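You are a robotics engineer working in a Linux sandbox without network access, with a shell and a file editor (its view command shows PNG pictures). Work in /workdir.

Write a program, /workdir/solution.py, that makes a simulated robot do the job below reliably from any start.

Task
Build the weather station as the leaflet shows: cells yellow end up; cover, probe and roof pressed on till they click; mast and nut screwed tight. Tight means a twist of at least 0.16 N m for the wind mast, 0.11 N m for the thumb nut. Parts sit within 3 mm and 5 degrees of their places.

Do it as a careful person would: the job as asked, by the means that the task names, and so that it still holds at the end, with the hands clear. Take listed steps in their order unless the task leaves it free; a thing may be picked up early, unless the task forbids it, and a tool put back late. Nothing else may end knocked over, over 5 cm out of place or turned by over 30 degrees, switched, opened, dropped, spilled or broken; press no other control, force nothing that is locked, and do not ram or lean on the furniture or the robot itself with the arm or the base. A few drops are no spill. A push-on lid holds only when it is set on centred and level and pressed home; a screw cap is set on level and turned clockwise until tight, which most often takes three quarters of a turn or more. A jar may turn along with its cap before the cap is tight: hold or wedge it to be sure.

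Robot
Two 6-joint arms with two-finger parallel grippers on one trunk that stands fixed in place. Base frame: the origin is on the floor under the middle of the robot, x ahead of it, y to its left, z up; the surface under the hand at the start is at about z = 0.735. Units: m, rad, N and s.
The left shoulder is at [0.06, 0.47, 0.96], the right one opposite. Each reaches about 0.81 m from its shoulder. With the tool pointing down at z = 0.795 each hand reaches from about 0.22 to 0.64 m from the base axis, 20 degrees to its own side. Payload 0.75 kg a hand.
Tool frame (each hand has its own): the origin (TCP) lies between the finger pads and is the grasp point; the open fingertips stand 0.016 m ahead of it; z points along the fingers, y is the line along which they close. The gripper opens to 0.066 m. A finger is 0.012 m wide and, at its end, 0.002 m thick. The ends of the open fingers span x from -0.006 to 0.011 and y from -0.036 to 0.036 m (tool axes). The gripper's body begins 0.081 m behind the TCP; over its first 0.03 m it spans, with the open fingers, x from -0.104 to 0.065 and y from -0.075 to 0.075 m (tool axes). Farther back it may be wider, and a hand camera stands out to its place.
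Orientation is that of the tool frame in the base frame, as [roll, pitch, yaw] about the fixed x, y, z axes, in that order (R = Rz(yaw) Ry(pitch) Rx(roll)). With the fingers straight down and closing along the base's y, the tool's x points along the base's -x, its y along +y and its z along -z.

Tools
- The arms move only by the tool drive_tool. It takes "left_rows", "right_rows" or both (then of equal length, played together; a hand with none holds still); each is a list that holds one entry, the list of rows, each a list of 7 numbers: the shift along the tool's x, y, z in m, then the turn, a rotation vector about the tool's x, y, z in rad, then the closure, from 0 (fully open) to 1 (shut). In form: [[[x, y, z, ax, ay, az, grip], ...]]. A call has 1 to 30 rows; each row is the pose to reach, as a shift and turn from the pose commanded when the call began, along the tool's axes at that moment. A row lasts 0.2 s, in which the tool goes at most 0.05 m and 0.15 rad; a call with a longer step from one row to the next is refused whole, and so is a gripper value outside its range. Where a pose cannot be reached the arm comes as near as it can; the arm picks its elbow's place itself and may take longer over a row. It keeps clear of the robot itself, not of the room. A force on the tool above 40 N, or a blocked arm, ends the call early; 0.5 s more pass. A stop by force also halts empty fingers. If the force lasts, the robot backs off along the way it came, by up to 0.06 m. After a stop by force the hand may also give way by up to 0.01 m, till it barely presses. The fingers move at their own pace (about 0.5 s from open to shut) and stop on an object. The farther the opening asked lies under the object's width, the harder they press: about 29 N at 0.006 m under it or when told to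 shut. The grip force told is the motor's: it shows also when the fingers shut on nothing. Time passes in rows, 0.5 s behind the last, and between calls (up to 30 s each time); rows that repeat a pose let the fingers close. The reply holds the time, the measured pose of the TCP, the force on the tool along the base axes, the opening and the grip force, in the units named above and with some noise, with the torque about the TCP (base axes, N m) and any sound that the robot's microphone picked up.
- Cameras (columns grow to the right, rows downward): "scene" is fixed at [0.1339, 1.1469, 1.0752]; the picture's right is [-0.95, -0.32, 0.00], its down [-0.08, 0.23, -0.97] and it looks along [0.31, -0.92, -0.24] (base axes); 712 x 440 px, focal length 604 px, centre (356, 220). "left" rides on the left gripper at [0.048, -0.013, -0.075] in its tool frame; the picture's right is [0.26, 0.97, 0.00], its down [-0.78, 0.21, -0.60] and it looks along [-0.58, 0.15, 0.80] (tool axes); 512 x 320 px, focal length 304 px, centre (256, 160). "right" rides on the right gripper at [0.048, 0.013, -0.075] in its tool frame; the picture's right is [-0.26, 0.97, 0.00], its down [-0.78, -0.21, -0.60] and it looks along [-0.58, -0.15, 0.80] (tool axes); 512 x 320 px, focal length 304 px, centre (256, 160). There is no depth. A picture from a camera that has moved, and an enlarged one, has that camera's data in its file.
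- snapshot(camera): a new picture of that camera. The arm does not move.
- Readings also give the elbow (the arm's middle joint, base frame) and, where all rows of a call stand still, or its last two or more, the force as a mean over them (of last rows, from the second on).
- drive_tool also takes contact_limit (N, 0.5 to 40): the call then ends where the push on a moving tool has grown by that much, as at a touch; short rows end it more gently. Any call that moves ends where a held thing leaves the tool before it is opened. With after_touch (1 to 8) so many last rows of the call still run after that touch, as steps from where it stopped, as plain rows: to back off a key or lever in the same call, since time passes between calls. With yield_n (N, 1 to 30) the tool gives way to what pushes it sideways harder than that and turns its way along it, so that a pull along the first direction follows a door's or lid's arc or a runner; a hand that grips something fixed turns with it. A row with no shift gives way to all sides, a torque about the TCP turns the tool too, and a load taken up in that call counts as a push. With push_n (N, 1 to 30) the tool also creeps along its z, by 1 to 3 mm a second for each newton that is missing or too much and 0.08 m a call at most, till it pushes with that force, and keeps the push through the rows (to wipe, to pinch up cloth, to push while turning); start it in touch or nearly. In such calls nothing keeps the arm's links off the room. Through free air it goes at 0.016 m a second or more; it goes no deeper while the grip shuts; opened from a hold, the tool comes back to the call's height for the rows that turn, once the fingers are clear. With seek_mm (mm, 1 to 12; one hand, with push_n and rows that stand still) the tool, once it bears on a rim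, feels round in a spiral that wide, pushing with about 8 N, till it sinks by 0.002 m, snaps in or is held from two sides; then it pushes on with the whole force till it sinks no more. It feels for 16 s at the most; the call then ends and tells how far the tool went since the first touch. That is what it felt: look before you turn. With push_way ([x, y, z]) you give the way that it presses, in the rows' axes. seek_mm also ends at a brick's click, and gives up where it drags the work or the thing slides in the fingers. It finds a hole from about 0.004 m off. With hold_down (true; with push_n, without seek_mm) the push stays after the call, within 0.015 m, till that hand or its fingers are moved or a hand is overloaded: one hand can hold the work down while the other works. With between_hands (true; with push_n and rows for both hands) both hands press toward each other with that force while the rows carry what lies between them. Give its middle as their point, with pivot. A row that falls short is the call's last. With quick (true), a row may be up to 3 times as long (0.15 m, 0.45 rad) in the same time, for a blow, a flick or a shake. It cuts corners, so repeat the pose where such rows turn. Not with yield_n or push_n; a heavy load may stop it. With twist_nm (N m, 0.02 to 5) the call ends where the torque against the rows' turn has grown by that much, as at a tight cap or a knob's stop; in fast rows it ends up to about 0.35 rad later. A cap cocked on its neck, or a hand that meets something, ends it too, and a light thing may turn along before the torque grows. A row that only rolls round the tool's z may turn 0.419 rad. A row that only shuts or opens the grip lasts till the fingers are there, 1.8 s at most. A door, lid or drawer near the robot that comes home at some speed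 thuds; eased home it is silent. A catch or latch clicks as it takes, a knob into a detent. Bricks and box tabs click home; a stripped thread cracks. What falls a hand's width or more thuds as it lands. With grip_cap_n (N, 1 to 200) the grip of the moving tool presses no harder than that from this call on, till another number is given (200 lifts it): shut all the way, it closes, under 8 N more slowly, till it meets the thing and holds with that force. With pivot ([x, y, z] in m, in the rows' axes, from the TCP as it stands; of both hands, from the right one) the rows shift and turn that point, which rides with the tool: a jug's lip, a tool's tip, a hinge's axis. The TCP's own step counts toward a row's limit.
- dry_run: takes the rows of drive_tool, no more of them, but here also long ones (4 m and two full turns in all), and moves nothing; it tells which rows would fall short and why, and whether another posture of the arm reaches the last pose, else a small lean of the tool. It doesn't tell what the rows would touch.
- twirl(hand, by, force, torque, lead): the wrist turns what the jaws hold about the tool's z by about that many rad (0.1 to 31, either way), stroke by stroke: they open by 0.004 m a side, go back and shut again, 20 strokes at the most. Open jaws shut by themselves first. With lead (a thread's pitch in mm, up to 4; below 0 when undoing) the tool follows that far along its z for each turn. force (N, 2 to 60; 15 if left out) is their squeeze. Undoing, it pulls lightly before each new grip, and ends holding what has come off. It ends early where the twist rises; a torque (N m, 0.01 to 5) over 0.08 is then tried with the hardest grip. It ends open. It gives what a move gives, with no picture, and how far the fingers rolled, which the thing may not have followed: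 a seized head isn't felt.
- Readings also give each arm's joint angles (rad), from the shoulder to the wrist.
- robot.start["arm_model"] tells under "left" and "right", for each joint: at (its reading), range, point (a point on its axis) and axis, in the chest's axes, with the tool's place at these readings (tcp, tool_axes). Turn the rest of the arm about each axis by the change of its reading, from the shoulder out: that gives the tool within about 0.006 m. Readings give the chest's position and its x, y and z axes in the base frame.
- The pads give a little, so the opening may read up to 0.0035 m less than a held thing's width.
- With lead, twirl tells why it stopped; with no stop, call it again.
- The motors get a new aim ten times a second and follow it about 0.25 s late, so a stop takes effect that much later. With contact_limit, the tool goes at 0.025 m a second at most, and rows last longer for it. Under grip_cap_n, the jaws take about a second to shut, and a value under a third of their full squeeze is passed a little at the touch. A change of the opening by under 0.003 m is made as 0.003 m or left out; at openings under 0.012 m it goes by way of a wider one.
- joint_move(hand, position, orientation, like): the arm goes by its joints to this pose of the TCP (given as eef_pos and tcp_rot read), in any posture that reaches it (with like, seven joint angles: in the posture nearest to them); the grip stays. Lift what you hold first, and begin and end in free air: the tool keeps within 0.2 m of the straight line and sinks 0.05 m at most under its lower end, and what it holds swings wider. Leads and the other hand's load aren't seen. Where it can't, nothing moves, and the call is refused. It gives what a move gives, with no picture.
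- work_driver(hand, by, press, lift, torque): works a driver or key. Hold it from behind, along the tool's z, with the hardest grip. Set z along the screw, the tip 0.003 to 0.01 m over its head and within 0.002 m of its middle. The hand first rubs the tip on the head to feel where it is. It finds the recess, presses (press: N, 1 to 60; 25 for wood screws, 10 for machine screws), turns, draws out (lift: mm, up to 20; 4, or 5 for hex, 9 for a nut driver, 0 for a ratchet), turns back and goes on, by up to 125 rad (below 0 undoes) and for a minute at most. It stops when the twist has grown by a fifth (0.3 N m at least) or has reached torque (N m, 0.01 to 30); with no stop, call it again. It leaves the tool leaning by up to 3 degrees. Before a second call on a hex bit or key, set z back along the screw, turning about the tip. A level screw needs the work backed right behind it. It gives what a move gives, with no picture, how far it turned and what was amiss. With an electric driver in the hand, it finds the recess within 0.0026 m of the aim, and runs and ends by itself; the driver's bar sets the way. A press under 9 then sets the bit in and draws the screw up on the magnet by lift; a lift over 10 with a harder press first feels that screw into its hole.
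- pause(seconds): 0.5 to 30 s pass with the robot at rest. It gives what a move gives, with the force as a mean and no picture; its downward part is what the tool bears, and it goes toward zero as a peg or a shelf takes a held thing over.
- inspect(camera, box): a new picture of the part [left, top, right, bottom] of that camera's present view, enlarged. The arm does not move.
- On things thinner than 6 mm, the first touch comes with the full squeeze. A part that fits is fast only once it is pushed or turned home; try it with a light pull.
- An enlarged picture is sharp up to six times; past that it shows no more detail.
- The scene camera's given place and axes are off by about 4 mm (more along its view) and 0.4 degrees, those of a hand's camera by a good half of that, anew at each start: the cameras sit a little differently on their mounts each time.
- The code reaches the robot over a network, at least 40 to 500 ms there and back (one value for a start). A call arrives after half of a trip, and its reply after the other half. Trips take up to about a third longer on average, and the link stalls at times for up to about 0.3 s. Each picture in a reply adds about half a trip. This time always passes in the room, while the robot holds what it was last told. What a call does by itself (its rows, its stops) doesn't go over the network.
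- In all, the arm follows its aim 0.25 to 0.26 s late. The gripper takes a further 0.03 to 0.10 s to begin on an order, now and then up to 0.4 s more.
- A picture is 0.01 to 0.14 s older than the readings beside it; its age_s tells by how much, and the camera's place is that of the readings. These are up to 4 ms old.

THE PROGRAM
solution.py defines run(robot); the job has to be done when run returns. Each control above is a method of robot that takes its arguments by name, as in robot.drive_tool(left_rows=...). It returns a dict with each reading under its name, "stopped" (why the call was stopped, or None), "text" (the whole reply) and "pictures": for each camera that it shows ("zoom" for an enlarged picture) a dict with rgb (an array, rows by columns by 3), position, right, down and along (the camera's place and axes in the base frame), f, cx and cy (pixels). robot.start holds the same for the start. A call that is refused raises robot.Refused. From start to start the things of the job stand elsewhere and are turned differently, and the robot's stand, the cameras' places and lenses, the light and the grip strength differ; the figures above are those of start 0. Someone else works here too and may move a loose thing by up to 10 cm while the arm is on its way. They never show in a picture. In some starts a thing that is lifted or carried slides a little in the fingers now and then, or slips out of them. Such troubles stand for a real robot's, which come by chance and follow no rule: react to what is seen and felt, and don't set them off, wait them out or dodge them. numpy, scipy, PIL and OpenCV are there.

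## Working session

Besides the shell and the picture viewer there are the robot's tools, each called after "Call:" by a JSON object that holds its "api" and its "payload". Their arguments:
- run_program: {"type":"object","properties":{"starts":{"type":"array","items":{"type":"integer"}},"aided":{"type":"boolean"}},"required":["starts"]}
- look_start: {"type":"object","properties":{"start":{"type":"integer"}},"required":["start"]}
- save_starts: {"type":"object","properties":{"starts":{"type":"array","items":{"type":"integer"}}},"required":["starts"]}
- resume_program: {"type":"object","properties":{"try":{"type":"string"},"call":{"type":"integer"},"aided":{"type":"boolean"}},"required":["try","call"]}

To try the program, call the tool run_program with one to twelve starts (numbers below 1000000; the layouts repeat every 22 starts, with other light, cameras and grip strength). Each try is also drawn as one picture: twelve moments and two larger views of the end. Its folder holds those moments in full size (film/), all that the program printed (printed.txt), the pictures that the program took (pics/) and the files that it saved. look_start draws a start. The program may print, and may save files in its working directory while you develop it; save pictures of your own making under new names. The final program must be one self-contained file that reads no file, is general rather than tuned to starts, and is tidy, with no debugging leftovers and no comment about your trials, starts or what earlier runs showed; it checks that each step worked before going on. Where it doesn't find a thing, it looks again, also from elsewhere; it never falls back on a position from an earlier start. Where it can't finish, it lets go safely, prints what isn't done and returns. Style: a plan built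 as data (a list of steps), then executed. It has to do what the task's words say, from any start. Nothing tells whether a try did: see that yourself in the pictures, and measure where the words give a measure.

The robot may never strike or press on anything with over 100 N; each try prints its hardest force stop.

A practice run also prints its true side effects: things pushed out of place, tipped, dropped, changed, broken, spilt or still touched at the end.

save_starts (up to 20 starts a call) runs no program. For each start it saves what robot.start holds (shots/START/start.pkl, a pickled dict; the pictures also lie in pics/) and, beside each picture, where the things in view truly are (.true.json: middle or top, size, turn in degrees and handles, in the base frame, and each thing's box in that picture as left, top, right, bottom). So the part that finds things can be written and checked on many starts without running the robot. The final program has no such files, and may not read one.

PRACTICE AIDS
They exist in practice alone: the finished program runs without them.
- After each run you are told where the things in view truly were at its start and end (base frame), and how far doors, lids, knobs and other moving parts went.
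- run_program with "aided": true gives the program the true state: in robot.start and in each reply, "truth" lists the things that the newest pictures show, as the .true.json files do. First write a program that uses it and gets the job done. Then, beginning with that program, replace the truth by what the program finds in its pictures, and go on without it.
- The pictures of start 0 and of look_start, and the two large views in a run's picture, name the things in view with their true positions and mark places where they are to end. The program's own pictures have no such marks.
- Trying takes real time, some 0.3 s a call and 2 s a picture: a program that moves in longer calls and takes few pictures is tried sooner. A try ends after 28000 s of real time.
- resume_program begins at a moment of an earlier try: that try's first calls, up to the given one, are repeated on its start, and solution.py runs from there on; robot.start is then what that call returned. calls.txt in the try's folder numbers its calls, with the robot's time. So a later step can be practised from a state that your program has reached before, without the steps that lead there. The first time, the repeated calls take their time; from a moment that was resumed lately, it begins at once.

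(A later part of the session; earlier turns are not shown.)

```bash
cd /workdir && cat src/c_fit.py src/g_room.py
```

```text
# ------------------------------------------------------- pictures and fitting

FIXED = 1e-6        # the spread of what a fit is to leave as it is


def sigmoid(x):
    return 0.5 + 0.5 * np.tanh(0.5 * x)


def likeness(rgb, colour):
    """How much balanced pixels look like a colour of the kit, from 0 to 1."""
    r, g, b = np.moveaxis(np.log(rgb + 6.0), -1, 0)
    light, warm = np.log(rgb.mean(-1) + 6.0), r - b
    if colour == "blue":
        return sigmoid((-warm - 0.35) / 0.09)
    if colour == "red":
        return sigmoid((r - g - 0.60) / 0.07)
    if colour == "yellow":
        return sigmoid((g - b - 0.58) / 0.07) * sigmoid((0.42 - (r - g)) / 0.05)
    if colour == "mat":
        return sigmoid((r - g - 0.23) / 0.02) * sigmoid((0.5 - (r - g)) / 0.04) * sigmoid((warm - 0.5) / 0.05)
    if colour == "black":
        return sigmoid((math.log(68) - light) / 0.16) * sigmoid((0.5 - warm) / 0.1)
    if colour == "shade":
        return np.full(light.shape, 0.6)
    plain = sigmoid((0.21 - warm) / 0.05) * sigmoid((warm + 0.4) / 0.06)
    if colour == "white":
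        return plain * sigmoid((light - math.log(115)) / 0.2)
    return plain * sigmoid((light - math.log(66)) / 0.16)


def contrast_cues(rgb, colour):
    """Measures that fall by about 1 where a part of this colour gives way to its background."""
    r, g, b = np.moveaxis(np.log(rgb + 6.0), -1, 0)
    light, warm = np.log(rgb.mean(-1) + 6.0), r - b
    return np.array({"blue": [-warm / 0.3], "red": [(r - g) / 0.25], "yellow": [(g - b) / 0.25],
                     "black": [-(light + 0.6 * warm) / 0.5], "shade": [-light / 0.25],
                     "white": [-abs(warm) / 0.15, light / 0.4], "grey": [-abs(warm) / 0.2, light / 0.7],
                     "mat": [(r - g) / 0.12, -light / 0.4]}[colour])


class View:
    """A picture with its camera's pose, and the mask of what no hand hides."""

    def __init__(self, rgb, f, centre, T, arm=None, q=None):
        self.rgb, self.f, self.centre, self.T = np.asarray(rgb), f, np.asarray(centre, float), T
        self.arm, self.q = arm, q
        self.size = np.array(self.rgb.shape[1::-1])
        self.free = np.ones(self.rgb.shape[:2], bool)
        self.gain = np.ones(3, np.float32)

    @property
    def eye(self):
        return self.T[:3, 3]

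    def project(self, points):
        local = (np.asarray(points) - self.T[:3, 3]) @ self.T[:3, :3]
        return local[..., :2] / np.maximum(local[..., 2:], 0.004) * self.f + self.centre

    def rays(self, pixels):
        return np.c_[(pixels - self.centre) / self.f, np.ones(len(pixels))] @ self.T[:3, :3].T

    def depth(self, points):
        return (np.asarray(points) - self.T[:3, 3]) @ self.T[:3, 2]

    def may_show(self, thing):
        depth = self.depth(thing.middle)
        return depth > 0.03 and (np.abs(self.project(thing.middle) - self.size / 2)
                                 < self.size / 2 + 1.3 * thing.shape.radius * self.f / depth).all()

    def shows(self, pixels):
        """Whether pixels lie in the picture, clear of the hands."""
        inside = ((pixels >= 1) & (pixels < self.size - 1)).all(-1)
        u, v = np.moveaxis(np.clip(pixels, 0, self.size - 1).astype(int), -1, 0)
        return inside & self.free[v, u]

    def colours(self, pixels):
        """The balanced colours at a two-dimensional array of pixels."""
        return cv2.remap(self.rgb, (pixels - 0.5).astype(np.float32), None, cv2.INTER_LINEAR,
                         borderMode=cv2.BORDER_REPLICATE) * self.gain

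    def cover(self, point_sets, grow=0):
        """The mask of the pixels that these convex point sets cover."""
        mask = np.zeros(self.free.shape, np.uint8)
        for points in point_sets:
            if self.depth(points).max() > 0.01:
                corners = np.clip(self.project(points) - 0.5, -30000, 30000) * 16
                cv2.fillConvexPoly(mask, cv2.convexHull(corners.astype(np.int32)), 1, shift=4)
        if grow:
            return cv2.distanceTransform(1 - mask, cv2.DIST_L2, 3) <= grow
        return mask > 0


def in_line(eye, thing, others):
    """The (piece, pose) pairs of other things that show close to this thing, as seen from a point."""
    sight, found = thing.middle - eye, []

    def close(middle, radius):
        offset = middle - eye
        angle = math.acos(max(-1.0, min(1.0, unit(offset) @ unit(sight))))
        return angle < 1.1 * (radius / norm(offset) + thing.shape.radius / norm(sight))

    def carries_camera(other):
        return other.kind == "hand" and other.shape.distance(apply(inv(other.T), eye)) < 12 * MM

    for other in others:
        if other is not thing and close(other.middle, other.shape.radius) and not carries_camera(other):
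            found += [(p, other.T) for p in other.shape.solids if close(apply(other.T, p.middle), p.radius)]
    return found


def outline(view, thing, around, count=90):
    """Points on the thing's visible contours: places, outward normals, piece numbers."""
    eye, shape, found = view.eye, thing.shape, []
    spacing = np.clip(6 * shape.radius * view.f / view.depth(thing.middle) / count, 2, 14)
    for number, piece in enumerate(shape.pieces):
        points = apply(thing.T, piece.points)
        if piece.facing is not None and unit(eye - points[0]) @ thing.T[:3, :3] @ piece.facing < 0.3:
            continue
        pixels = view.project(points)
        first = cv2.convexHull(pixels.astype(np.float32), returnPoints=False)[:, 0]
        second = np.roll(first, -1)
        sides = pixels[second] - pixels[first]
        lengths = np.linalg.norm(sides, axis=1) + 1e-9
        ends = np.cumsum(lengths)
        along = np.arange(spacing / 2, ends[-1], spacing)
        k = np.searchsorted(ends, along)
        share = (1 - (ends[k] - along) / lengths[k])[:, None]
        found.append(np.c_[points[first[k]] * (1 - share) + points[second[k]] * share,
                           sides[k][:, ::-1] * [1, -1] / lengths[k, None], np.full(len(k), number)])
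    found = np.vstack(found)
    found = found[view.shows(view.project(found[:, :3]))]
    places, normals, numbers = found[:, :3], found[:, 3:5], found[:, 5].astype(int)
    colours = np.array([p.colour for p in shape.pieces])[numbers]
    depth = view.depth(places)
    rays = view.rays(view.project(places) + normals * np.maximum(1.0, 0.3 * MM * view.f / depth)[:, None])
    visible = np.ones(len(places), bool)
    for piece, T in [(p, thing.T) for p in shape.solids] + around:
        entry = piece.entry((eye - T[:3, 3]) @ T[:3, :3], rays @ T[:3, :3])
        visible &= (entry > depth - 1.5 * MM) & ~(np.isfinite(entry) & (colours == piece.colour))
    return places[visible], normals[visible], numbers[visible]


def edge_profiles(view, pixels, normals, colours, reach):
    """Samples along each normal: offsets in pixels, the picture's slope, and the strength of edges of that colour."""
    step, side = max(0.5, reach / 12), 4
    count = math.ceil(reach / step) + side + 1
    offsets = np.arange(-count, count + 1) * step
    line = pixels[:, None] + offsets[None, :, None] * normals[:, None]
    across = normals[:, None, ::-1] * [1, -1] * step
    rgb = sum(view.colours(line + k * across) for k in (-1.5, 0, 1.5)) / 3
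    level = np.sqrt(rgb + 8.0)
    level = np.concatenate([level, 1.5 * (level[..., :1] - level[..., 2:])], -1)
    slope = np.linalg.norm(ndimage.gaussian_filter1d(level, 1.0, axis=1, order=1), axis=2)
    fitting = np.full(slope.shape, 0.6)
    for colour in set(colours) - {"steel"}:
        smooth = ndimage.uniform_filter1d(rgb[colours == colour], 3, axis=1)
        cue, like = contrast_cues(smooth, colour), likeness(smooth, colour)
        drop = (np.roll(cue, side - 1, 2) - np.roll(cue, 1 - side, 2)).max(0).clip(0, 1)
        fitting[colours == colour] = drop * (0.35 + 0.65 * np.roll(like, side - 1, 1)) \
            * (1 - 0.7 * np.roll(like, 1 - side, 1))
    peak = (slope >= np.roll(slope, 1, 1)) & (slope >= np.roll(slope, -1, 1)) & (np.abs(offsets) <= reach)
    clear = ndimage.minimum_filter1d(view.shows(line), 2 * side - 1, axis=1)
    return offsets, slope, slope / (slope + 0.25) * fitting * peak * clear


def find_edges(view, pixels, normals, colours, reach):
    """Searches along each normal for the edge of that colour: offsets in pixels, and weights."""
    offsets, slope, strength = edge_profiles(view, pixels, normals, colours, reach)
    best = np.argmax(strength * np.exp(-0.5 * (offsets / reach) ** 2), 1).clip(1, len(offsets) - 2)
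    rows = np.arange(len(best))
    a, b, c = (slope[rows, best + k] for k in (-1, 0, 1))
    fine = np.clip(0.5 * (a - c) / np.minimum(a - 2 * b + c, -1e-6), -0.5, 0.5)
    weight = strength[rows, best]
    return offsets[best] + fine * (offsets[1] - offsets[0]), np.where(weight > 0.08, weight, 0.0)


def contours(view, thing, scene):
    """A thing's contour points in a picture: places, normals, colours, and the pixels to a metre there."""
    places, normals, numbers = outline(view, thing, in_line(view.eye, thing, scene))
    colours = np.array([p.colour for p in thing.shape.pieces])[numbers]
    return places, normals, colours, view.f / view.depth(thing.middle)


def rough_slip(view, things, scene, reach):
    """The shift of a whole picture, in metres, that lays these things' contours best on its edges."""
    steps = np.linspace(-reach, reach, 31)
    slips = np.array([slip for slip in itertools.product(steps, steps) if norm(slip) <= reach])
    votes = np.ones(len(slips))
    for places, normals, colours, scale in (contours(view, thing, scene) for thing in things if view.may_show(thing)):
        if len(places) >= 4:
            offsets, _, strength = edge_profiles(view, view.project(places), normals, colours, reach * scale)
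            strength = ndimage.gaussian_filter1d(strength, 0.8 * MM * scale / (offsets[1] - offsets[0]), axis=1)
            votes += sum(np.interp(slips @ normal * scale, offsets, row) for normal, row in zip(normals, strength))
    return slips[np.argmax(votes * (1 - 0.25 * (slips ** 2).sum(1) / reach ** 2))]


def belief(thing, shift=FIXED, turn=FIXED, axes=np.eye(3)):
    """A prior for fit(): the present pose, with its spread along and about the given axes."""
    frame = np.kron(np.eye(2), axes)
    spread = np.r_[np.broadcast_to(shift, 3), np.broadcast_to(turn, 3)]
    return thing.T.copy(), frame @ np.diag(spread ** -2.0) @ frame.T


def fit(beliefs, views, scene=(), reaches=(3, 2, 1.2, 0.8), wobble=0.4 * MM, riders=(), roam=0.0):
    """Moves things until their contours lie on the pictures' edges.

    `beliefs` maps each thing to its prior, `reaches` are the search widths in mm,
    and each picture may shift as a whole by about `wobble`.  The `riders` move with
    the first thing and lend it their contours.  Returns, for each thing, the share
    of its contour points that found an edge, and their number.

    With `roam`, each picture's shift is first sought that far, and it keeps its shift afterwards.
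    """
    things = list(beliefs)
    scene = things + [t for t in scene if t not in beliefs]
    members = list(enumerate(things)) + [(0, rider) for rider in riders]
    size, slips = 6 * len(things) + 2 * len(views), np.zeros((len(views), 2))
    if roam:
        slips += [rough_slip(view, things + list(riders), scene, roam) for view in views]
    for reach in np.array(reaches) * MM:
        terms = []
        for (i, thing), (j, view) in itertools.product(members, enumerate(views)):
            if not view.may_show(thing):
                continue
            places, normals, colours, scale = contours(view, thing, scene)
            if len(places) < 4:
                continue
            pixels, wide = view.project(places), max(reach * scale, 1.6)
            offsets, weights = find_edges(view, pixels + slips[j] * scale, normals, colours, wide)
            back = np.c_[normals, -((pixels - view.centre) * normals).sum(1) / view.f] @ view.T[:3, :3].T
            back *= (view.f / view.depth(places))[:, None]
            J = np.zeros((len(places), size))
            J[:, 6 * i:6 * i + 6] = np.c_[back, np.cross(places - things[i].middle, back)]
            J[:, size - 2 * len(views) + 2 * j:][:, :2] = normals * scale
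            noise = math.hypot(0.3, 0.08 * MM * scale) * math.sqrt(max(1.0, len(places) / 12))
            terms.append((i, J, offsets, weights / noise ** 2, max(0.25 * wide, 0.6), scale))
        H0, g0 = np.zeros((size, size)), np.zeros(size)
        for i, thing in enumerate(things):
            T, stiffness = beliefs[thing]
            centre = pose(thing.shape.middle)
            H0[6 * i:6 * i + 6, 6 * i:6 * i + 6] = stiffness
            g0[6 * i:6 * i + 6] = stiffness @ difference(thing.T @ centre, T @ centre)
        rest = np.arange(6 * len(things), size)
        H0[rest, rest], g0[rest] = wobble ** -2, -slips.ravel() * wobble ** -2
        step = np.zeros(size)
        for soft in (4, 2, 1, 1, 1):
            H, g = H0.copy(), g0.copy()
            for _, J, offsets, weights, width, _ in terms:
                w = weights / (1 + ((offsets - J @ step) / (soft * width)) ** 2) ** 2
                H, g = H + J.T * w @ J, g + J.T * w @ offsets
            step = np.linalg.solve(H, g)
        for i, thing in members[::-1]:
            thing.T = shifted(turned(thing.T, step[6 * i + 3:6 * i + 6], things[i].middle), step[6 * i:6 * i + 3])
        slips += step[rest].reshape(-1, 2)
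    for view, slip in zip(views, slips) if roam else ():
        view.T = view.T @ pose((*-slip, 0))
    support = {}
    for i, thing in enumerate(things):
        hits = [(weights > 0) & (np.abs(offsets - J @ step) < max(0.9, 0.45 * MM * scale))
                for k, J, offsets, weights, _, scale in terms if k == i]
        hits = np.concatenate(hits) if hits else np.zeros(1, bool)
        support[thing] = float(hits.mean()), int(hits.sum())
    return support


# ------------------------------------------------------------- keeping clear

# How far the fingertips, finger roots and parts of the gripper's body keep off things.
HAND_MARGINS = np.array([1.2, 1.2, 4, 4, 7, 9, 7, 4]) * MM
TRAVEL_MARGIN, ARM_MARGIN, CUBE = 16 * MM, 22 * MM, 30 * MM
TRUNK = Shape(block("black", (0, 220), (-700, 700), (735, 850)),
              *[lathe("black", (140, 850), (140, 930), at=(60, y, 0), sides=12) for y in (470, -470)])


class Room:
    """What one arm has to keep clear of: points on things, and the ground under them."""

    def __init__(self, arm, mat, things, other=None):
        self.arm, self.mat = arm, mat
        x, y = mat.shape.points[:, :2].max(0)
        corners = np.array([(x, y, 0), (-x, y, 0), (-x, -y, 0), (x, -y, 0), (x, y, 0)])
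        rim = np.vstack([np.linspace(a, b, 200) for a, b in zip(corners, corners[1:])])
        clouds = [(apply(mat.T, rim), 0), (TRUNK.skin, 0)] + [(apply(t.T, t.shape.skin), 0) for t in things]
        clouds += [(apply(t.T, t.shape.skin[::4]), ARM_MARGIN) for t in (other.body() if other else ())]
        self.points = np.vstack([points for points, _ in clouds])
        self.padding = np.concatenate([np.full(len(points), padding) for points, padding in clouds])
        cubes = np.floor(self.points / CUBE).astype(int)
        _, first, number = np.unique(cubes @ [1, 1000, 1000000], return_index=True, return_inverse=True)
        self.centres = (cubes[first] + 0.5) * CUBE
        self.members = np.split(np.argsort(number), np.cumsum(np.bincount(number))[:-1])
        self.reaches = np.array([0.87 * CUBE + self.padding[m].max() for m in self.members])

    def gap(self, piece, T, horizon, ground=True):
        """How far a solid is from everything, up to the horizon."""
        normals = T[:3, :3] @ piece.planes[:, :3].T
        offsets = piece.planes[:, 3] - T[:3, 3] @ normals
        gap = min(horizon, heights_over_ground(apply(T, piece.points), self.mat).min()) if ground else horizon
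        near = np.flatnonzero(np.linalg.norm(self.centres - apply(T, piece.middle), axis=1)
                              < piece.radius + self.reaches + gap)
        near = near[(self.centres[near] @ normals + offsets).max(1) < self.reaches[near] + gap]
        if len(near):
            index = np.concatenate([self.members[k] for k in near])
            gap = min(gap, ((self.points[index] @ normals + offsets).max(1) - self.padding[index]).min())
        return gap

    def spare(self, q, width, enough, load=None, grip=None, low=False, least=0.0):
        """The room that hand, forearm and load have beyond their margins; exact between `least` and `enough`.

        With `low`, the fingertips may come down to the ground.
        """
        T, (elbow, wrist, _) = self.arm.hand_at(q), arm_points(self.arm.shoulder, q)
        solids = [(piece, T, margin) for piece, margin in zip(hand_shape(round(width / MM)).solids, HAND_MARGINS)]
        solids.append((LIMB.solids[0], limb(elbow, wrist).T, 10 * MM))
        solids += [(piece, T @ grip, 0.0) for piece in (load.shape.solids if load else ())]
        for k, (piece, place, margin) in enumerate(solids):
            enough = min(enough, self.gap(piece, place, enough + margin + 1e-9, k > 1 or not low) - margin)
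            if enough < least:
                break
        return enough

    def route(self, goal, chance):
        """Joint waypoints from where the arm is to the goal, or None."""
        arm, start = self.arm, self.arm.q
        spare = lambda q, least: self.spare(q, arm.width, TRAVEL_MARGIN, arm.load, arm.grip, least=least)
        ends = [(arm.hand_at(q)[:3, 3], spare(q, -math.inf) - 3 * MM) for q in (start, goal)]

        def clear(q):
            ways = [(room, norm(arm.hand_at(q)[:3, 3] - end)) for end, room in ends]
            need = min(TRAVEL_MARGIN - 1e-6, *(max(room + 0.12 * way, min(room + 0.5 * (way - LIFT), 0)) for room, way in ways))
            return spare(q, need) >= need

        def joined(a, b):
            count = 2 + int(np.abs(b - a) @ [0.7, 0.7, 0.5, 0.15, 0.2, 0.1] / 0.02)
            shares = np.linspace(0, 1, count + 1)[1:-1]
            return all(clear(a + share * (b - a)) for share in sorted(shares, key=lambda s: (s * 4.1) % 1))

        def raised(q):
            T = arm.hand_at(q)
            lifts = [UP * up - T[:3, 2] * back for up, back in ((0.04, 0), (0.03, 0.04), (0.09, 0.03), (0.15, 0.06))]
            return [arm.joints(shifted(T, lift)) for lift in lifts]

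        def drawn_in():
            hands = [arm.hand_at(q) for q in (start, goal)]
            top = max(T[2, 3] for T in hands) + 0.015
            return [arm.joints(shifted(T, (-back, 0, top - T[2, 3]))) for back in (0.09, 0.13) for T in hands if arm.load]

        def random_vias():
            for _ in range(60):
                q = start + chance.uniform(0, 1) * (goal - start) + chance.normal(0, 0.25, 6)
                T = arm.hand_at(q)
                T[2, 3] = chance.uniform(0.92, 1.15)
                yield arm.joints(T)

        if joined(start, goal):
            return [goal]
        trees = [[start]], [[goal]]
        for via in itertools.chain(drawn_in(), raised(start), raised(goal), random_vias()):
            if not (arm.in_range(via) and clear(via)):
                continue
            links = [next((path + [via] for path in tree[:12] if joined(path[-1], via)), None) for tree in trees]
            if all(links):
                return links[0][1:] + links[1][-2::-1]
            for tree, link in zip(trees, links):
                tree += [link] if link else []
        return None
```

```bash
cd /workdir && cat src/h_grasp.py src/i_bench.py
```

```text
# ------------------------------------------------------------ choosing grasps

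PAD = np.array([3.5, 0, 9]) * MM        # the point between the pads that is set on a part's axis
TIP_HEIGHT, BACK_OFF, LIFT, JAW_PLAY, REGRASP_COST = 2 * MM, 45 * MM, 30 * MM, 12 * MM, 3.0
WIDEST_SWEEP, LEAST_BEND, TOP_GAP = 125 * DEG, 0.66, 4
TILTS = (0, 10, 20, 28, 35, 40, 44, 48, 51, 54, 57, 61, 66, 73, 80, 90, 100)
# Where a part may be held: the jaws' span and the height of the fingers' lowest corner on it (mm),
# and, if it is not round there, the azimuth from which the hand comes.  With no span, shut fingers press on it.
GRIPS = {
    "cell": [(14, 36, None)], "cover": [(28, 35.5, 0), (46.6, 35.5, 90)], "probe": [(13.6, 56, None)],
    "louvre": [(52, 2, None)], "roof": [(52, 2, None)], "tube": [(34, 42, None)], "funnel": [(52, 21, None)],
    "mast": [(18, 70, None)], "rotor": [(21.6, 20, None)], "ring": [(22, 2, None)], "vane": [(22, 14, None)],
    "nut": [(26, 2.5, None)], "mast collar": [(27.6, 13, None)],
    "temp socket": [(29.6, 28.5, None)], "rain socket": [(42.8, 31, None)],
} | {f"{kind} top": [(0, SHAPES[kind].height / MM + TOP_GAP, None)] for kind in ("cell", "cover", "probe", "roof")}
SOCKETS = {"temp socket": TEMP * MM, "rain socket": RAIN * MM}
# The same for lying parts, with heights from their axis; then the place along that axis,
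# and whether the jaws close on the part's ends.
LYING_GRIPS = {
    "cell": [(14, -5, None, 24, False), (47.6, -5, None, 23.8, True)],
    "cover": [(46.6, 0, 90, 27, False), (28, 6, 0, 27, False), (54.2, 3, 90, 27.1, True), (54.2, 13, 0, 27.1, True)],
    "probe": [(13.6, -4.8, None, 36, False)], "tube": [(34, -7, None, 35, False)],
    "mast": [(18, -6, None, 60, False), (18, -6, None, 80, False)],
}


@dataclass(frozen=True)
class Style:
    """A way to hold a part, whatever its turn about its own axis; lengths in mm."""
    tilt: float
    roll: float
    span: float
    low: float
    azimuth: float
    along: float = None
    endwise: bool = False

    @property
    def opening(self):
        return min(self.span * MM + JAW_PLAY, FULL_OPENING) if self.span else 0.0

    def grip(self):
        """The hand's pose in the part's frame, at azimuth zero."""
        height = self.low + 5.3 * abs(math.sin(self.tilt)) + 6 * abs(math.cos(self.tilt))
        grip = pose((0, 0, height * MM), pointing(0, self.tilt, self.roll)) @ pose(-PAD)
        if self.along is None:
            return grip
        return pose((0, 0, self.along * MM), rot_y(90 * DEG) @ rot_z(90 * DEG * self.endwise)) @ grip

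    @property
    def azimuths(self):
        if self.azimuth is None:
            return np.arange(0, 1 if self.endwise else 360, 7.5) * DEG
        return self.azimuth * DEG + np.array([0, math.pi])


@functools.cache
def styles(spot):
    ways = list(itertools.product(TILTS, GRIPS[spot]))
    ways += itertools.product(range(-56, 57, 7), LYING_GRIPS.get(spot, ()))
    return [Style(tilt * DEG, roll, *grip) for tilt, grip in ways for roll in (0, math.pi)]


@functools.cache
def grips(spot):
    """All poses of the hand in a part's frame, and the number of each one's style."""
    found = [(pose((SOCKETS.get(spot, 0), 0, 0), rot_z(azimuth)) @ style.grip, number)
             for number, style in enumerate(styles(spot)) for azimuth in style.azimuths]
    return tuple(np.array(column) for column in zip(*found))


@dataclass
class Hold:
    """A hand's pose in a part's frame, and the shift along its own axes by which it gets clear of the part."""
    cost: float
    arm: Arm = None
    style: Style = None
    grip: np.ndarray = None
    away: np.ndarray = None


def strain(q):
    """A cost that grows toward the joints' limits and the singular postures."""
    room = np.maximum(np.minimum(q - JOINT_LOW, JOINT_HIGH - q), 0)
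    return np.exp(-room / [0.1, 0.1, 0.17, 0.1, 0.13, 0.1]) @ [1.5, 1.5, 4, 1.5, 3, 1.5]


def ground_lift(hands, openings, mat):
    """How far each of these poses has to be raised to keep the fingertips off the ground."""
    tips = np.vstack([piece.points for piece in hand_shape(0).solids[:2]])
    outward = np.repeat([[0, 0.5, 0], [0, -0.5, 0]], len(tips) // 2, 0)
    tips = np.concatenate([tips + outward * (openings - less)[:, None, None] for less in (0, JAW_PLAY)], 1)
    heights = heights_over_ground(tips @ hands[:, :3, :3].transpose(0, 2, 1) + hands[:, None, :3, 3], mat)
    return np.maximum(TIP_HEIGHT - heights.min(1), 0)


class Site:
    """A pose at which a part is taken or set down, with the best hold there for each arm and style.

    `rise` is the way straight up from there, and `end` a pose to which the part is turned before it is let go.
    With `spins`, the part may come to stand there turned any way about its axis.  `spot` names other GRIPS
    than the part's usual ones.
    """

    def __init__(self, thing, rooms, rise=LIFT, end=None, spins=False, spot=None):
        self.thing, self.rooms, self.rise, self.spins = thing, rooms, rise, spins
        self.end = thing.T if end is None else end
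        self.sweep = round(norm(difference(thing.T, self.end)[3:]), 3)
        self.styles, self.holds = styles(spot or thing.kind), {}
        T, (local, numbers) = thing.T, grips(spot or thing.kind)
        hands = (T if thing.kind in ("cover", "base") else T @ pose(rotation=rot_z(heading(T[2, :2])))) @ local
        level = (np.abs(hands[:, 2, 1]) < 0.3) & (hands[:, 2, 2] < -0.25)
        self.hands, self.numbers = hands[level], numbers[level]
        self.costs = np.full((len(rooms), len(self.styles)), math.inf)      # too low, until checked
        for row, arm in zip(self.costs, rooms):
            costs, numbers, *_ = self.options(arm, self.hands, self.numbers)
            np.minimum.at(row, numbers, costs)

    def swept(self, hands, share=1.0):
        return between(self.thing.T, self.end, share) @ inv(self.thing.T) @ hands

    def options(self, arm, hands, numbers):
        """The holds within the arm's range: costs, style numbers, poses, ways out and the joint angles passed."""
        near = arm.in_range(arm.joints(hands))
        hands, numbers = hands[near], numbers[near]
        opening, fuss = np.array([(s.opening, 0.3 * bool(s.roll) + s.endwise) for s in self.styles])[numbers].T
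        lift = ground_lift(hands, opening, self.rooms[arm].mat)
        hands = shifted(hands, lift[:, None] * UP)
        last, found = self.swept(hands), []
        poses = [hands, shifted(hands, UP * self.rise), shifted(hands, UP * self.rise / 2)]
        poses += [self.swept(hands, 0.5), last] if self.sweep else []
        slant = 2 * (hands[:, 2, 2] + 1) + (hands[:, 2, 1] / 0.2) ** 2 + fuss
        for back, up, extra in ((BACK_OFF, 0, 0), (0, LIFT, 0.3), (1.7 * BACK_OFF, 0, 0.4)):
            away = up * UP - back * last[:, :3, 2]
            paths = arm.joints(np.stack(poses + [shifted(last, away / 2), shifted(last, away)], 1))
            good = arm.in_range(paths).all(1) & (np.ptp(paths, axis=1).max(1) < 1 + 2 * self.sweep) & (lift < 5 * MM)
            idle = np.clip(1 - (paths[:, 2, 1] - paths[:, 1, 1]) / (0.25 * self.rise), 0, 3)    # a shoulder at rest sticks
            costs = slant + extra + idle + (strain(paths[:, 0]) + strain(paths).max(1)) / 2
            away = np.einsum("ni,nij->nj", away, last[:, :3, :3])
            found.append([column[good] for column in (costs, numbers, hands, away, paths)])
        return [np.concatenate(column) for column in zip(*found)]

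    def fits(self, hand, style, away):
        """Whether the fingers can get to the part and close on it without meeting the rest of it."""
        tests = [(1, 0.0, 4 * MM)]
        if not (self.spins and self.thing.kind in ("rotor", "vane")):
            tests += [(0, (style.span + 4) * MM, 0.2 * MM)] + [(share, style.opening, 2 * MM) for share in (0, 0.3, 0.6)]
        return all(hand_shape(round(width / MM)).distance(
            apply(inv(hand @ pose(share * away)) @ self.thing.T, self.thing.shape.skin)).min() > margin
            for share, width, margin in tests)

    def best(self, arm, style, hands):
        """The cheapest hold, among these poses of the hand, that is within reach and clear."""
        room, best = self.rooms[arm], Hold(math.inf)
        options = zip(*self.options(arm, hands, np.full(len(hands), self.styles.index(style))))
        for cost, _, hand, away, path in sorted(options, key=lambda option: option[0]):
            spare = 10 * MM if cost < best.cost else 0
            for q in path:
                spare = room.spare(q, style.opening, spare, low=True) if spare > 0 else 0
            cost += 2.5 * (1 - spare / (10 * MM)) ** 2
            if spare > 0 and cost < best.cost and self.fits(hand, style, away) \
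                    and room.spare(path[-1], 0, 3 * MM) >= 3 * MM:
                best = Hold(cost, arm, style, inv(self.thing.T) @ hand, away)
        return best

    def check(self, key):
        """Works out one entry of the costs in full; tells whether that was still to do."""
        if key in self.holds:
            return False
        side, number = divmod(key, len(self.styles))
        self.holds[key] = self.best(list(self.rooms)[side], self.styles[number], self.hands[self.numbers == number])
        self.costs.flat[key] = self.holds[key].cost
        return True


def cheapest_way(start, goal, stages):
    """The cheapest way to carry a part to its goal, if need be by way of stages: its cost and its legs.

    A leg is the hold that takes the part, and the site that it goes to.
    """
    sites = [start, goal] + stages
    while True:
        costs = np.array([site.costs.ravel() for site in sites])
        rests = [np.where(np.arange(len(sites)) == 1, 0, math.inf)]
        for _ in range(3):
            via = (costs + (costs + rests[-1][:, None]).min(0)).min(1) + REGRASP_COST
            rests.append(np.r_[math.inf, 0, via[2:]])
        here, legs, total = 0, [], (costs[0] + costs + rests[-1][:, None]).min()
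        while here != 1 and total < math.inf:
            following, key = divmod(int(np.argmin(costs[here] + costs + rests.pop()[:, None])), costs.shape[1])
            legs.append((sites[here], sites[following], key))
            here = following
        ends = [(site, key) for *pair, key in legs for site in pair]
        if not any(site.check(key) for site, key in ends[:1] + ends[::-1]):
            return total, [(a.holds[key], b) for a, b, key in legs]


def first_leg(start, goal, stages):
    cost, legs = cheapest_way(start, goal, [])
    if cost > REGRASP_COST + 2:
        cost, legs = cheapest_way(start, goal, stages())
    if not legs:
        raise Trouble(f"no hand can bring the {start.thing.kind} to its place")
    return legs[0]


def best_hold(site):
    _, legs = cheapest_way(site, site, [])
    if not legs:
        raise Trouble(f"no hand can get at the {site.thing.kind}")
    return legs[0][0]


def widest_sweep(site):
    """The hold from which a hand can go farthest round a standing part, and the two ends of that way."""
    step, axis, ways = 3 * DEG, site.thing.T[:3, 3], []

    def longest(free):
        labels, count = ndimage.label(free)
        return max((np.flatnonzero(labels == k + 1) for k in range(count)), key=len, default=np.zeros(0, int))

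    def worth(style, run):
        return min(len(run) * step, WIDEST_SWEEP) - 0.5 * style.tilt - 0.2 * bool(style.roll)

    for arm, style in itertools.product(site.rooms, site.styles):
        azimuths = heading(axis - arm.shoulder) + np.arange(-30, 31) * step
        hands = np.array([pose(axis, rot_z(azimuth)) for azimuth in azimuths]) @ style.grip
        qs = arm.joints(hands)
        free = arm.in_range(qs) & (strain(qs) < 1.6) & (qs[:, 2] > LEAST_BEND)
        free &= np.abs(np.gradient(qs, axis=0)).max(1) < 3 * step
        if style.along is None and style.tilt < 70 * DEG:
            ways.append((worth(style, longest(free)), arm, style, hands, qs, free))
    best = -math.inf, None
    for bound, arm, style, hands, qs, free in sorted(ways, key=lambda way: -way[0]):
        if bound > best[0]:
            run = longest([ok and site.rooms[arm].spare(q, style.opening, 2 * MM) >= 2 * MM for ok, q in zip(free, qs)])
            if len(run) > 3 and worth(style, run) > best[0]:
                for k in run[len(run) // 2], run[-2], run[1]:
                    hold = site.best(arm, style, hands[k:k + 1])
                    if hold.arm:
                        best = worth(style, run), (hold, *np.clip((run[[-1, 0]] - k) * step, -WIDEST_SWEEP, WIDEST_SWEEP))
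                        break
    if best[1] is None:
        raise Trouble(f"no hand can turn the {site.thing.kind}")
    return best[1]


# --------------------------------------------------------- knowing the bench

# Poses of a hand for the survey: x, y to its own side, z, azimuth, tilt, roll.
SURVEY = [(.25, .48, 1.05, 15, -18, 0), (.34, .42, 1.07, 60, -8, 0), (.37, .52, 1.07, 0, 0, 0),
          (.50, .44, 1.05, 65, 0, 0), (.50, .52, 1.05, 0, 5, 0), (.55, .58, 1.02, 0, 0, 85),
          (.55, .42, 1.03, 0, 15, 45), (.44, .36, 1.07, -30, 15, 0), (.38, .46, 1.03, -90, 0, 0),
          (.25, .30, 1.05, 10, -20, 0), (.25, .06, 1.04, 0, -16, 0), (.36, .20, 1.08, 0, 0, -45),
          (.48, .22, 1.05, -25, 10, 0), (.54, .24, 1.01, -60, 25, -30), (.50, .12, 1.03, -10, 28, 0),
          (.44, .10, 1.08, 20, 20, 30), (.36, .06, 1.05, 0, 0, 0), (.42, .00, 1.02, -45, 25, -45),
          (.40, .22, 1.00, -80, 20, -50), (.50, .34, 1.00, 0, 0, 100)]
PARKED, JITTER = (.25, .45, 1.08, 0, 0, 0), np.array([0.03, 0.03, 0.005, 15, 4, 15])
SPINS = {"rotor": range(12, 120, 12), "vane": range(12, 360, 12)}      # turns that these may take on the mast
# Neighbourhoods in which a part may be set down to be taken anew, and how: tip about x and y, number of yaws.
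STAGING = [(0.36, 0.0), (0.40, 0.20), (0.40, -0.20), (0.42, 0.42), (0.42, -0.42)]
STAGE_RESTS = {kind: [(0, 0, 1)] for kind in RESTS} | {
    "cell": [(0, 0, 1), (0, 90, 12)], "cover": [(0, 0, 9), (90, 0, 12), (0, 90, 12)], "probe": [(0, 90, 12)],
    "tube": [(0, 0, 1), (0, 90, 12)], "funnel": [(0, 0, 1), (0, 59, 12)], "mast": [(0, 94, 12)],
    "nut": [(0, 0, 1), (0, 90, 12)]}


def posture(arm, x, y, z, azimuth, tilt, roll):
    R = pointing(arm.side * azimuth * DEG, tilt * DEG, arm.side * roll * DEG)
    return arm.joints(pose((x, arm.side * y, z), R))


class Bench:
    """The two arms, and what is known of the things before them."""

    def __init__(self, robot):
        self.arms = [Arm(robot, name) for name in HANDS]
        self.arms[0].other, self.arms[1].other = self.arms[::-1]
        self.chance, self.surveyed = np.random.default_rng(0), False
        self.mat = self.base = None
        self.fixtures, self.loose, self.built = [], [], []

    def things(self, *without):
        return [thing for thing in [self.base] + self.fixtures + self.built + self.loose if thing not in without]

    def scene(self, viewer):
        """All that may show in a picture of this arm's camera, but for its own fingers."""
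        return self.things() + viewer.other.body()

    def room(self, arm, *without, alone=False):
        things = self.things(arm.load, *without)
        things += [thing.at(thing.T @ pose(rotation=rot_z(turn * DEG))) for thing in things
                   if thing in self.built for turn in SPINS.get(thing.kind, ())[1::2]]
        return Room(arm, self.mat, things, None if alone else arm.other)

    def rooms(self, thing):
        """For each arm, what it has to keep clear of when it handles this part."""
        return {arm: self.room(arm, thing, alone=True) for arm in self.arms}

    def pick_cost(self, thing):
        site = Site(thing, self.rooms(thing))
        return cheapest_way(site, site, [])[0] / 2

    def imagined(self, **changes):
        """A copy of the bench with some of its things changed."""
        bench = copy.copy(self)
        vars(bench).update(changes)
        return bench

    # Moving about

    def try_going(self, arm, q):
        """Takes an arm round all that is known to these joint angles; tells whether there was a way."""
        path = self.room(arm).route(q, self.chance) if self.base else [q]
        if path:
            arm.follow([via for via in path for _ in range(2)], 0.7 if arm.load else 1.0)
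        return bool(path)

    def go(self, arm, q):
        if not (self.try_going(arm, q) or self.park(arm.other) and self.try_going(arm, q)):
            raise Trouble(f"the {arm.name} arm finds no free way")

    def park(self, arm):
        """Takes an empty hand out of the way; tells whether it is there."""
        q = posture(arm, *PARKED)
        parked = not arm.load and (np.abs(arm.q - q).max() < 0.1 or self.try_going(arm, q))
        if parked and arm.drift > MOST_DRIFT:
            arm.rebase()
        return parked

    # Looking

    def survey(self):
        """Each hand in turn takes pictures of its half of the table, from other places each time."""
        views = []
        for arm in self.arms:
            self.park(arm.other)
            self.park(arm)
            arm.open_to(FULL_OPENING)
            for place in np.array(SURVEY):
                q = posture(arm, *place + self.chance.uniform(-1, 1, 6) * JITTER * self.surveyed)
                if self.try_going(arm, q if arm.in_range(q) else posture(arm, *place)):
                    views.append(arm.look())
        self.surveyed = True
        return views

    def get_bearings(self, views):
        """Calibrates the arms, so that the mat comes out level and at its known height."""
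        for arm in self.arms:
            own = [view for view in views if view.arm is arm]
            seat_camera(arm, own)
            arm.gain[:] = balance(own)
            for view in own:
                arm.finish(view)
        tracks = find_tracks(views)
        calibrate(self.arms, views, tracks)
        mat = find_mat(views)
        levelling = turned(np.eye(4), swing(mat.T[:3, 2], UP), mat.T[:3, 3])
        calibrate(self.arms, views, tracks, shifted(levelling, UP * (TABLE_HEIGHT + MAT_THICKNESS - mat.T[2, 3])))

    def find_station(self, views):
        """Finds the mat and the base."""
        mat = find_mat(views)
        base = find_base(views, mat, [thing.at(inv(self.base.T) @ thing.T) for thing in self.built])
        self.mat, self.base = mat, self.base or base
        self.fixtures = [Thing(kind, mat.T) for kind in HOLDERS + ["leaflet"]]
        self.move_station(base.T)

    def move_station(self, T):
        """Notes the base's new pose; what has been built goes with it."""
        motion = T @ inv(self.base.T)
        for thing in [self.base] + self.built:
            thing.T = motion @ thing.T

    def take_stock(self, wanted):
        """Finds the loose parts, given as a count by kind; if any is missing, it looks a second time."""
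        views = self.survey()
        if self.base is None:
            self.get_bearings(views)
        self.find_station(views)
        self.loose = search(wanted, views, self.mat, self.things(*self.loose))
        missing = wanted - collections.Counter(thing.kind for thing in self.loose)
        if missing:
            self.loose += search(missing, views + self.survey(), self.mat, self.things())
        note("stock", len(self.loose), dict(missing), [(t.kind, round(t.rating, 2)) for t in self.loose if t.rating < 0.5])

    def viewpoints(self, arm, ball, points, elevation, side):
        """Joint angles from which the camera sees these points in a ball (middle, radius), the best first.

        The best are near and at about this elevation; if a level direction is given, they look along or against it.
        """
        (middle, radius), scene, queue = ball, self.scene(arm), []
        target = Thing("ball", pose(middle), Shape(block("black", *[(-radius / MM, radius / MM)] * 3)))
        distances = np.repeat(0.165 + radius + np.array([0, 0.05, 0.11, 0.18, 0.26]), 3)
        mounts = np.array([pose((0, 0, -d), rot_z(roll)) for d, roll in zip(distances, itertools.cycle((0, -0.6, 0.6)))])

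        @functools.cache
        def hidden(*eye):
            seen = np.ones(len(points), bool)
            for piece, T in in_line(np.array(eye), target, scene):
                origin, local = apply(inv(T), eye), apply(inv(T), points)
                seen &= (piece.entry(origin, local - origin) > 0.98) | (piece.distance(local) < MM)
            return 1 - seen.mean()

        for azimuth, rise in itertools.product(np.arange(0, 360, 12) * DEG, np.array([14, 22, 31, 41, 52, 64, 80]) * DEG):
            axes = rot_z(azimuth) @ rot_y(math.pi / 2 + rise) @ rot_z(-math.pi / 2)
            cameras = pose(middle, axes) @ mounts
            qs = arm.joints(cameras @ inv(arm.true_mount))
            costs = ((rise - elevation) / 0.5) ** 2 + 4 * distances + 0.4 * strain(qs) + 0.12 * np.abs(qs - arm.q).max(1)
            costs += self.chance.normal(0, 0.08) - (0 if side is None else 4 * min(abs(side @ axes[:, 2]), 0.8))
            queue += [(costs[k], tuple(cameras[k, :3, 3]), tuple(qs[k])) for k in np.flatnonzero(arm.in_range(qs))]
        heapq.heapify(queue)
        while queue:
            cost, eye, q = heapq.heappop(queue)
            if eye:
                heapq.heappush(queue, (cost + 5 * hidden(*eye), (), q))
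            else:
                yield np.array(q)

    def go_to_see(self, arm, ball, points, elevation, side=None):
        """Takes the camera to the best free viewpoint; returns the level direction across its line of sight."""
        if arm.width < FULL_OPENING - 4 * MM:
            arm.open_to(FULL_OPENING)
        room = self.room(arm)
        free = (q for q in self.viewpoints(arm, ball, points, elevation, side)
                if room.spare(q, FULL_OPENING, 20 * MM) >= 20 * MM)
        for q in itertools.islice(free, 4):
            if self.try_going(arm, q):
                return unit(np.cross(ball[0] - (arm.hand @ arm.true_mount)[:3, 3], UP))
        raise Trouble(f"the {arm.name} camera finds no place to look from")

    def views_of(self, arm, ball, points, elevation, side=None):
        """Two enlarged pictures of a ball, from different sides."""
        views = []
        for _ in range(2):
            side = self.go_to_see(arm, ball, points, elevation, side)
            views.append(arm.look(*ball))
        return views

    # Places to set things down

    def stages(self, thing, rooms, *planned):
        """Sites on free ground at which this part would rest, clear of the planned things too."""
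        others = [t for t in self.things(thing) + list(planned) if t.kind != "leaflet"]
        tree = cKDTree(np.vstack([apply(t.T, t.shape.skin)[:, :2] for t in others]))
        grid = np.array(list(itertools.product(np.arange(0.30, 0.56, 0.01), np.arange(-0.55, 0.56, 0.01))))
        local = apply(inv(self.mat.T), np.c_[grid, np.zeros(len(grid))])
        inside = (self.mat.shape.points[:, :2].max(0) - np.abs(local[:, :2])).min(1)
        free = tree.query(grid)[0] - thing.shape.radius
        usable = (free > 12 * MM) & (np.abs(inside) > min(thing.shape.radius, 45 * MM) + 10 * MM)
        sites = []
        for zone in STAGING:
            worth = np.where(usable, np.minimum(free, 0.07) - 0.25 * np.linalg.norm(grid - zone, axis=1), -1)
            k = np.argmax(worth)
            place = np.r_[grid[k], self.mat.T[2, 3] - (MAT_THICKNESS if inside[k] < 0 else 0)]
            for about_x, about_y, steps in STAGE_RESTS[thing.kind] if usable[k] else ():
                for yaw in np.arange(steps) * 2 * math.pi / steps:
                    R = rot_z(yaw) @ rot_y(about_y * DEG) @ rot_x(about_x * DEG)
                    sites.append(Site(thing.at(resting(thing.kind, R, place)), rooms, spins=True))
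        return sites
```

```bash
cd /workdir && cat dev/harness.py dev/t_full.py dev/t_parts.py dev/x_common.py dev/build.py dev/sub.py
```

```text
# ==== dev harness
import pickle,base64,time,sys,zlib,traceback
from PIL import Image
np.set_printoptions(suppress=True,precision=2,linewidth=200)
WANT=collections.Counter(cell=2,cover=1,probe=1,louvre=4,roof=1,tube=1,funnel=1,mast=1,rotor=1,ring=1,vane=1,nut=1)
class Proxy:
    def __init__(s,robot,n=0): s._r=robot;s.n=n;s.clock=0;s.start=robot.start;s.Refused=robot.Refused;s.log=open('log.txt','w',buffering=1)
    def __getattr__(s,name):
        f=getattr(s._r,name)
        def call(**k):
            s.n+=1;r=s.last=f(**k);s.clock=r.get('clock',s.clock)
            if name not in('snapshot','inspect'):
                extra=[l for l in r['text'].split('\n') if not l.startswith(('clock','left_','right_','chest','left joints','right joints','stops so far'))]
                o={a:b for a,b in k.items() if not a.endswith('_rows')}
                if extra or r.get('stopped'): say(f'  [{s.n}] {o}',r.get('stopped'),' | '.join(extra)[:400])
            return r
        return call
PX=None
def say(*a):
    t=' '.join(f'{x:.2f}' if isinstance(x,float) else str(x) for x in a)
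    if PX: PX.log.write(t+'\n')
    else: print(t)
note=say
def mm(v): return np.round(np.asarray(v)*1e3,1)
def d6(A,B): d=difference(A,B);return f'{mm(d[:3])}mm {np.round(d[3:]/DEG,1)}deg'
def state(b):
    ths=[b.mat,b.base]+b.fixtures+b.built+b.loose
    ix=lambda t:None if t is None else ths.index(t)
    return dict(things=[(t.kind,t.T,{k:v for k,v in t.__dict__.items() if k not in('kind','T','shape')}) for t in ths],fix=[ix(t) for t in b.fixtures],built=[ix(t) for t in b.built],loose=[ix(t) for t in b.loose],
      arms=[{k:(ix(v) if k=='load' else v) for k,v in a.__dict__.items() if k not in('robot','other','engaged')} for a in b.arms],n=PX.n if PX else 0)
def restore(s,robot,cls=None):
    cls=cls or globals().get('Builder',Bench);b=cls.__new__(cls);ths=[Thing(k,T) for k,T,_ in s['things']]
    for t,(_,_,e) in zip(ths,s['things']): t.__dict__.update(e)
    b.mat,b.base=ths[:2];b.fixtures,b.built,b.loose=[[ths[i] for i in s[k]] for k in('fix','built','loose')];b.chance=np.random.default_rng(0);b.arms=[]
    for d in s['arms']:
        a=Arm.__new__(Arm);a.clicked=a.adrift=False;a.engaged=None;a.drift=99;a.__dict__.update(d);a.adopt(np.r_[a.errors,np.zeros(17)][:17]);a.robot=robot;a.load=None if d['load'] is None else ths[d['load']];b.arms.append(a)
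    b.arms[0].other,b.arms[1].other=b.arms[::-1];b.placed=None;b.swings=[];b.swings_left=3;b.windings=0;b.fast=b.upset=b.stale=False;b.surveyed=True;b.mishaps=(Trouble,robot.Refused) if robot else Trouble
    return b
def checkpoint(b,tag=''):
    pickle.dump(state(b),open(f'ck{PX.n}.pkl','wb'));say(f'== checkpoint {PX.n} {tag} real={time.time()-T0:.0f} cpu={time.process_time():.0f} sim={PX.clock:.0f}')
T0=time.time()
def overlay(v,ths,scene,g=.65):
    im=(255*(np.clip(v.rgb*v.gain,0,255)/255.)**g).astype(np.uint8)
    for th in ths:
        if v.depth(th.middle)<.03:continue
        P,N,I=outline(v,th,in_line(v.eye,th,scene),70 if th.kind!='base' else 300)
        for u in v.project(P): cv2.circle(im,(int(u[0]*16-8),int(u[1]*16-8)),14,(0,255,0) if th is ths[0] else (255,0,255),-1,shift=4)
    return im
def keep(tag,views,ths,scene):
    ims=[cv2.resize(overlay(v,ths,scene),(640,400),interpolation=cv2.INTER_AREA) for v in views]
    Image.fromarray(np.hstack(ims)).save(f'o{PX.n:04d}_{tag}.jpg',quality=88)
    pickle.dump(([(cv2.imencode('.png',v.rgb)[1],v.f,v.centre,v.T,np.packbits(v.free),v.gain) for v in views],[(t.kind,t.T,round(t.shape.solids[0].points[:,1].min()*2e3) if t.kind=='hand' else None) for t in ths+[t for t in scene if t not in ths]],len(ths)),open(f'o{PX.n:04d}_{tag}.pkl','wb'))
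def begin(robot):
    global PX
    if CK:
        s=pickle.loads(zlib.decompress(base64.b64decode(CK)));PX=Proxy(robot,s['n']);b=restore(s,PX)
        for a in b.arms:
            old=a.read;a.take(robot.start);say('resumed',a.name,d6(old,a.read),mm(a.width))
            if not a.load: a.rebase()
        return b
    PX=Proxy(robot);return Builder(PX)
MOTION=[];WAYS=[]
_play=Arm.play
def _logged(self,aims,**o):
    r=_play(self,aims,**o)
    with open('motion.pkl','ab') as f:pickle.dump((PX.n,self.name,self.shoulder,self.aim,self.read,self.force,self.torque,self.width),f)
    return r
Arm.play=_logged
def run(robot): drive(robot,PLAN)
def run(robot):
    b=begin(robot)
    try:
        step=PLAN[3];say('#### step 3 probe');b.carry_out(step);checkpoint(b,'probe');t=b.placed;say('LEAN',t.T[:2,2]/DEG)
        if START%2:
            for push in([.008,0,0],[0,.015,0]):
                hold=best_hold(Site(t,b.rooms(t)));arm=hold.arm;b.reach(t,hold);b.shut_on(t,arm);h=arm.hand
                arm.slide(shifted(h,push),free=False);say('PUSHED',d6(h,arm.hand),arm.force);arm.ease();say('EASED',d6(h,arm.hand));arm.let_go();b.check(step);say('LEAN',t.T[:2,2]/DEG)
        else:
            for k in(4,8): say('#### step',k);b.carry_out(PLAN[k]);say('LEAN',b.placed.T[:2,2]/DEG)
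        b.withdraw(step)
    except Exception: say(traceback.format_exc());print(traceback.format_exc()[-600:])
import os
START=int(os.getcwd().split('start')[-1]) if 'start' in os.getcwd() else -1
_stock=Bench.take_stock
def _kept_stock(self,wanted):
    _stock(self,wanted);checkpoint(self,'stock')
Bench.take_stock=_kept_stock
def drive(robot,steps):
    b=begin(robot)
    try:
        for step in steps:
            say('#### step',PLAN.index(step),step.part)
            if not b.carry_out(step): say('GAVE UP',step.part);print('GAVE UP',step.part);break
            checkpoint(b,'done '+step.part)
        else: say('ALL DONE');print('ALL DONE')
        b.withdraw(step)
    except Exception: say(traceback.format_exc());print(traceback.format_exc()[-600:])
_survey=Bench.survey
def _kept_survey(self):
    V=_survey(self)
    if self.base: pickle.dump(([(cv2.imencode('.png',v.rgb)[1],v.f,v.centre,v.T,np.packbits(v.free),v.gain) for v in V],[],0),open(f'survey{PX.n}.pkl','wb'))
    return V
Bench.survey=_kept_survey
DROPS={}
_carry=Builder.carry;_dice=np.random.default_rng(max(START,0))
def _clumsy(self,arm,sites):
    if DROPS.get(arm.load.kind) and sites[0].rise!=LIFT:
        DROPS[arm.load.kind]-=1;play=arm.play;share=_dice.uniform(.15,.85)
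        arm.play=lambda aims:play(aims[:max(1,int(len(aims)*share))])
        try:_carry(self,arm,sites)
        finally: del arm.play
        arm.bias[:]=0;say('FORCED DROP',share,mm(arm.load.T[:3,3]));arm.open_to(arm.engaged.style.opening);arm.open_to(arm.engaged.style.opening);raise Trouble('dropped')
    return _carry(self,arm,sites)
Builder.carry=_clumsy
# usage: build.py tail.py [checkpoint.pkl]   |  build.py final
import sys,glob,base64,zlib
s=''.join(open(f).read() for f in sorted(glob.glob('src/*.py')))
if sys.argv[1]!='final':
    ck=base64.b64encode(zlib.compress(open(sys.argv[2],'rb').read())).decode() if len(sys.argv)>2 else ''
    s+=open('dev/harness.py').read()+open('dev/x_common.py').read()+f'CK={ck!r}\n'+open(sys.argv[1]).read()
compile(s,'solution.py','exec');open('solution.py','w').write(s);print(len(s.splitlines()),'lines')
def sub(f,a,b,n=1):
    f=f if '/' in f else __import__('glob').glob(f'src/{f}_*.py')[0]
    s=open(f).read();assert s.count(a)==n,(f,a,s.count(a));open(f,'w').write(s.replace(a,b))
```

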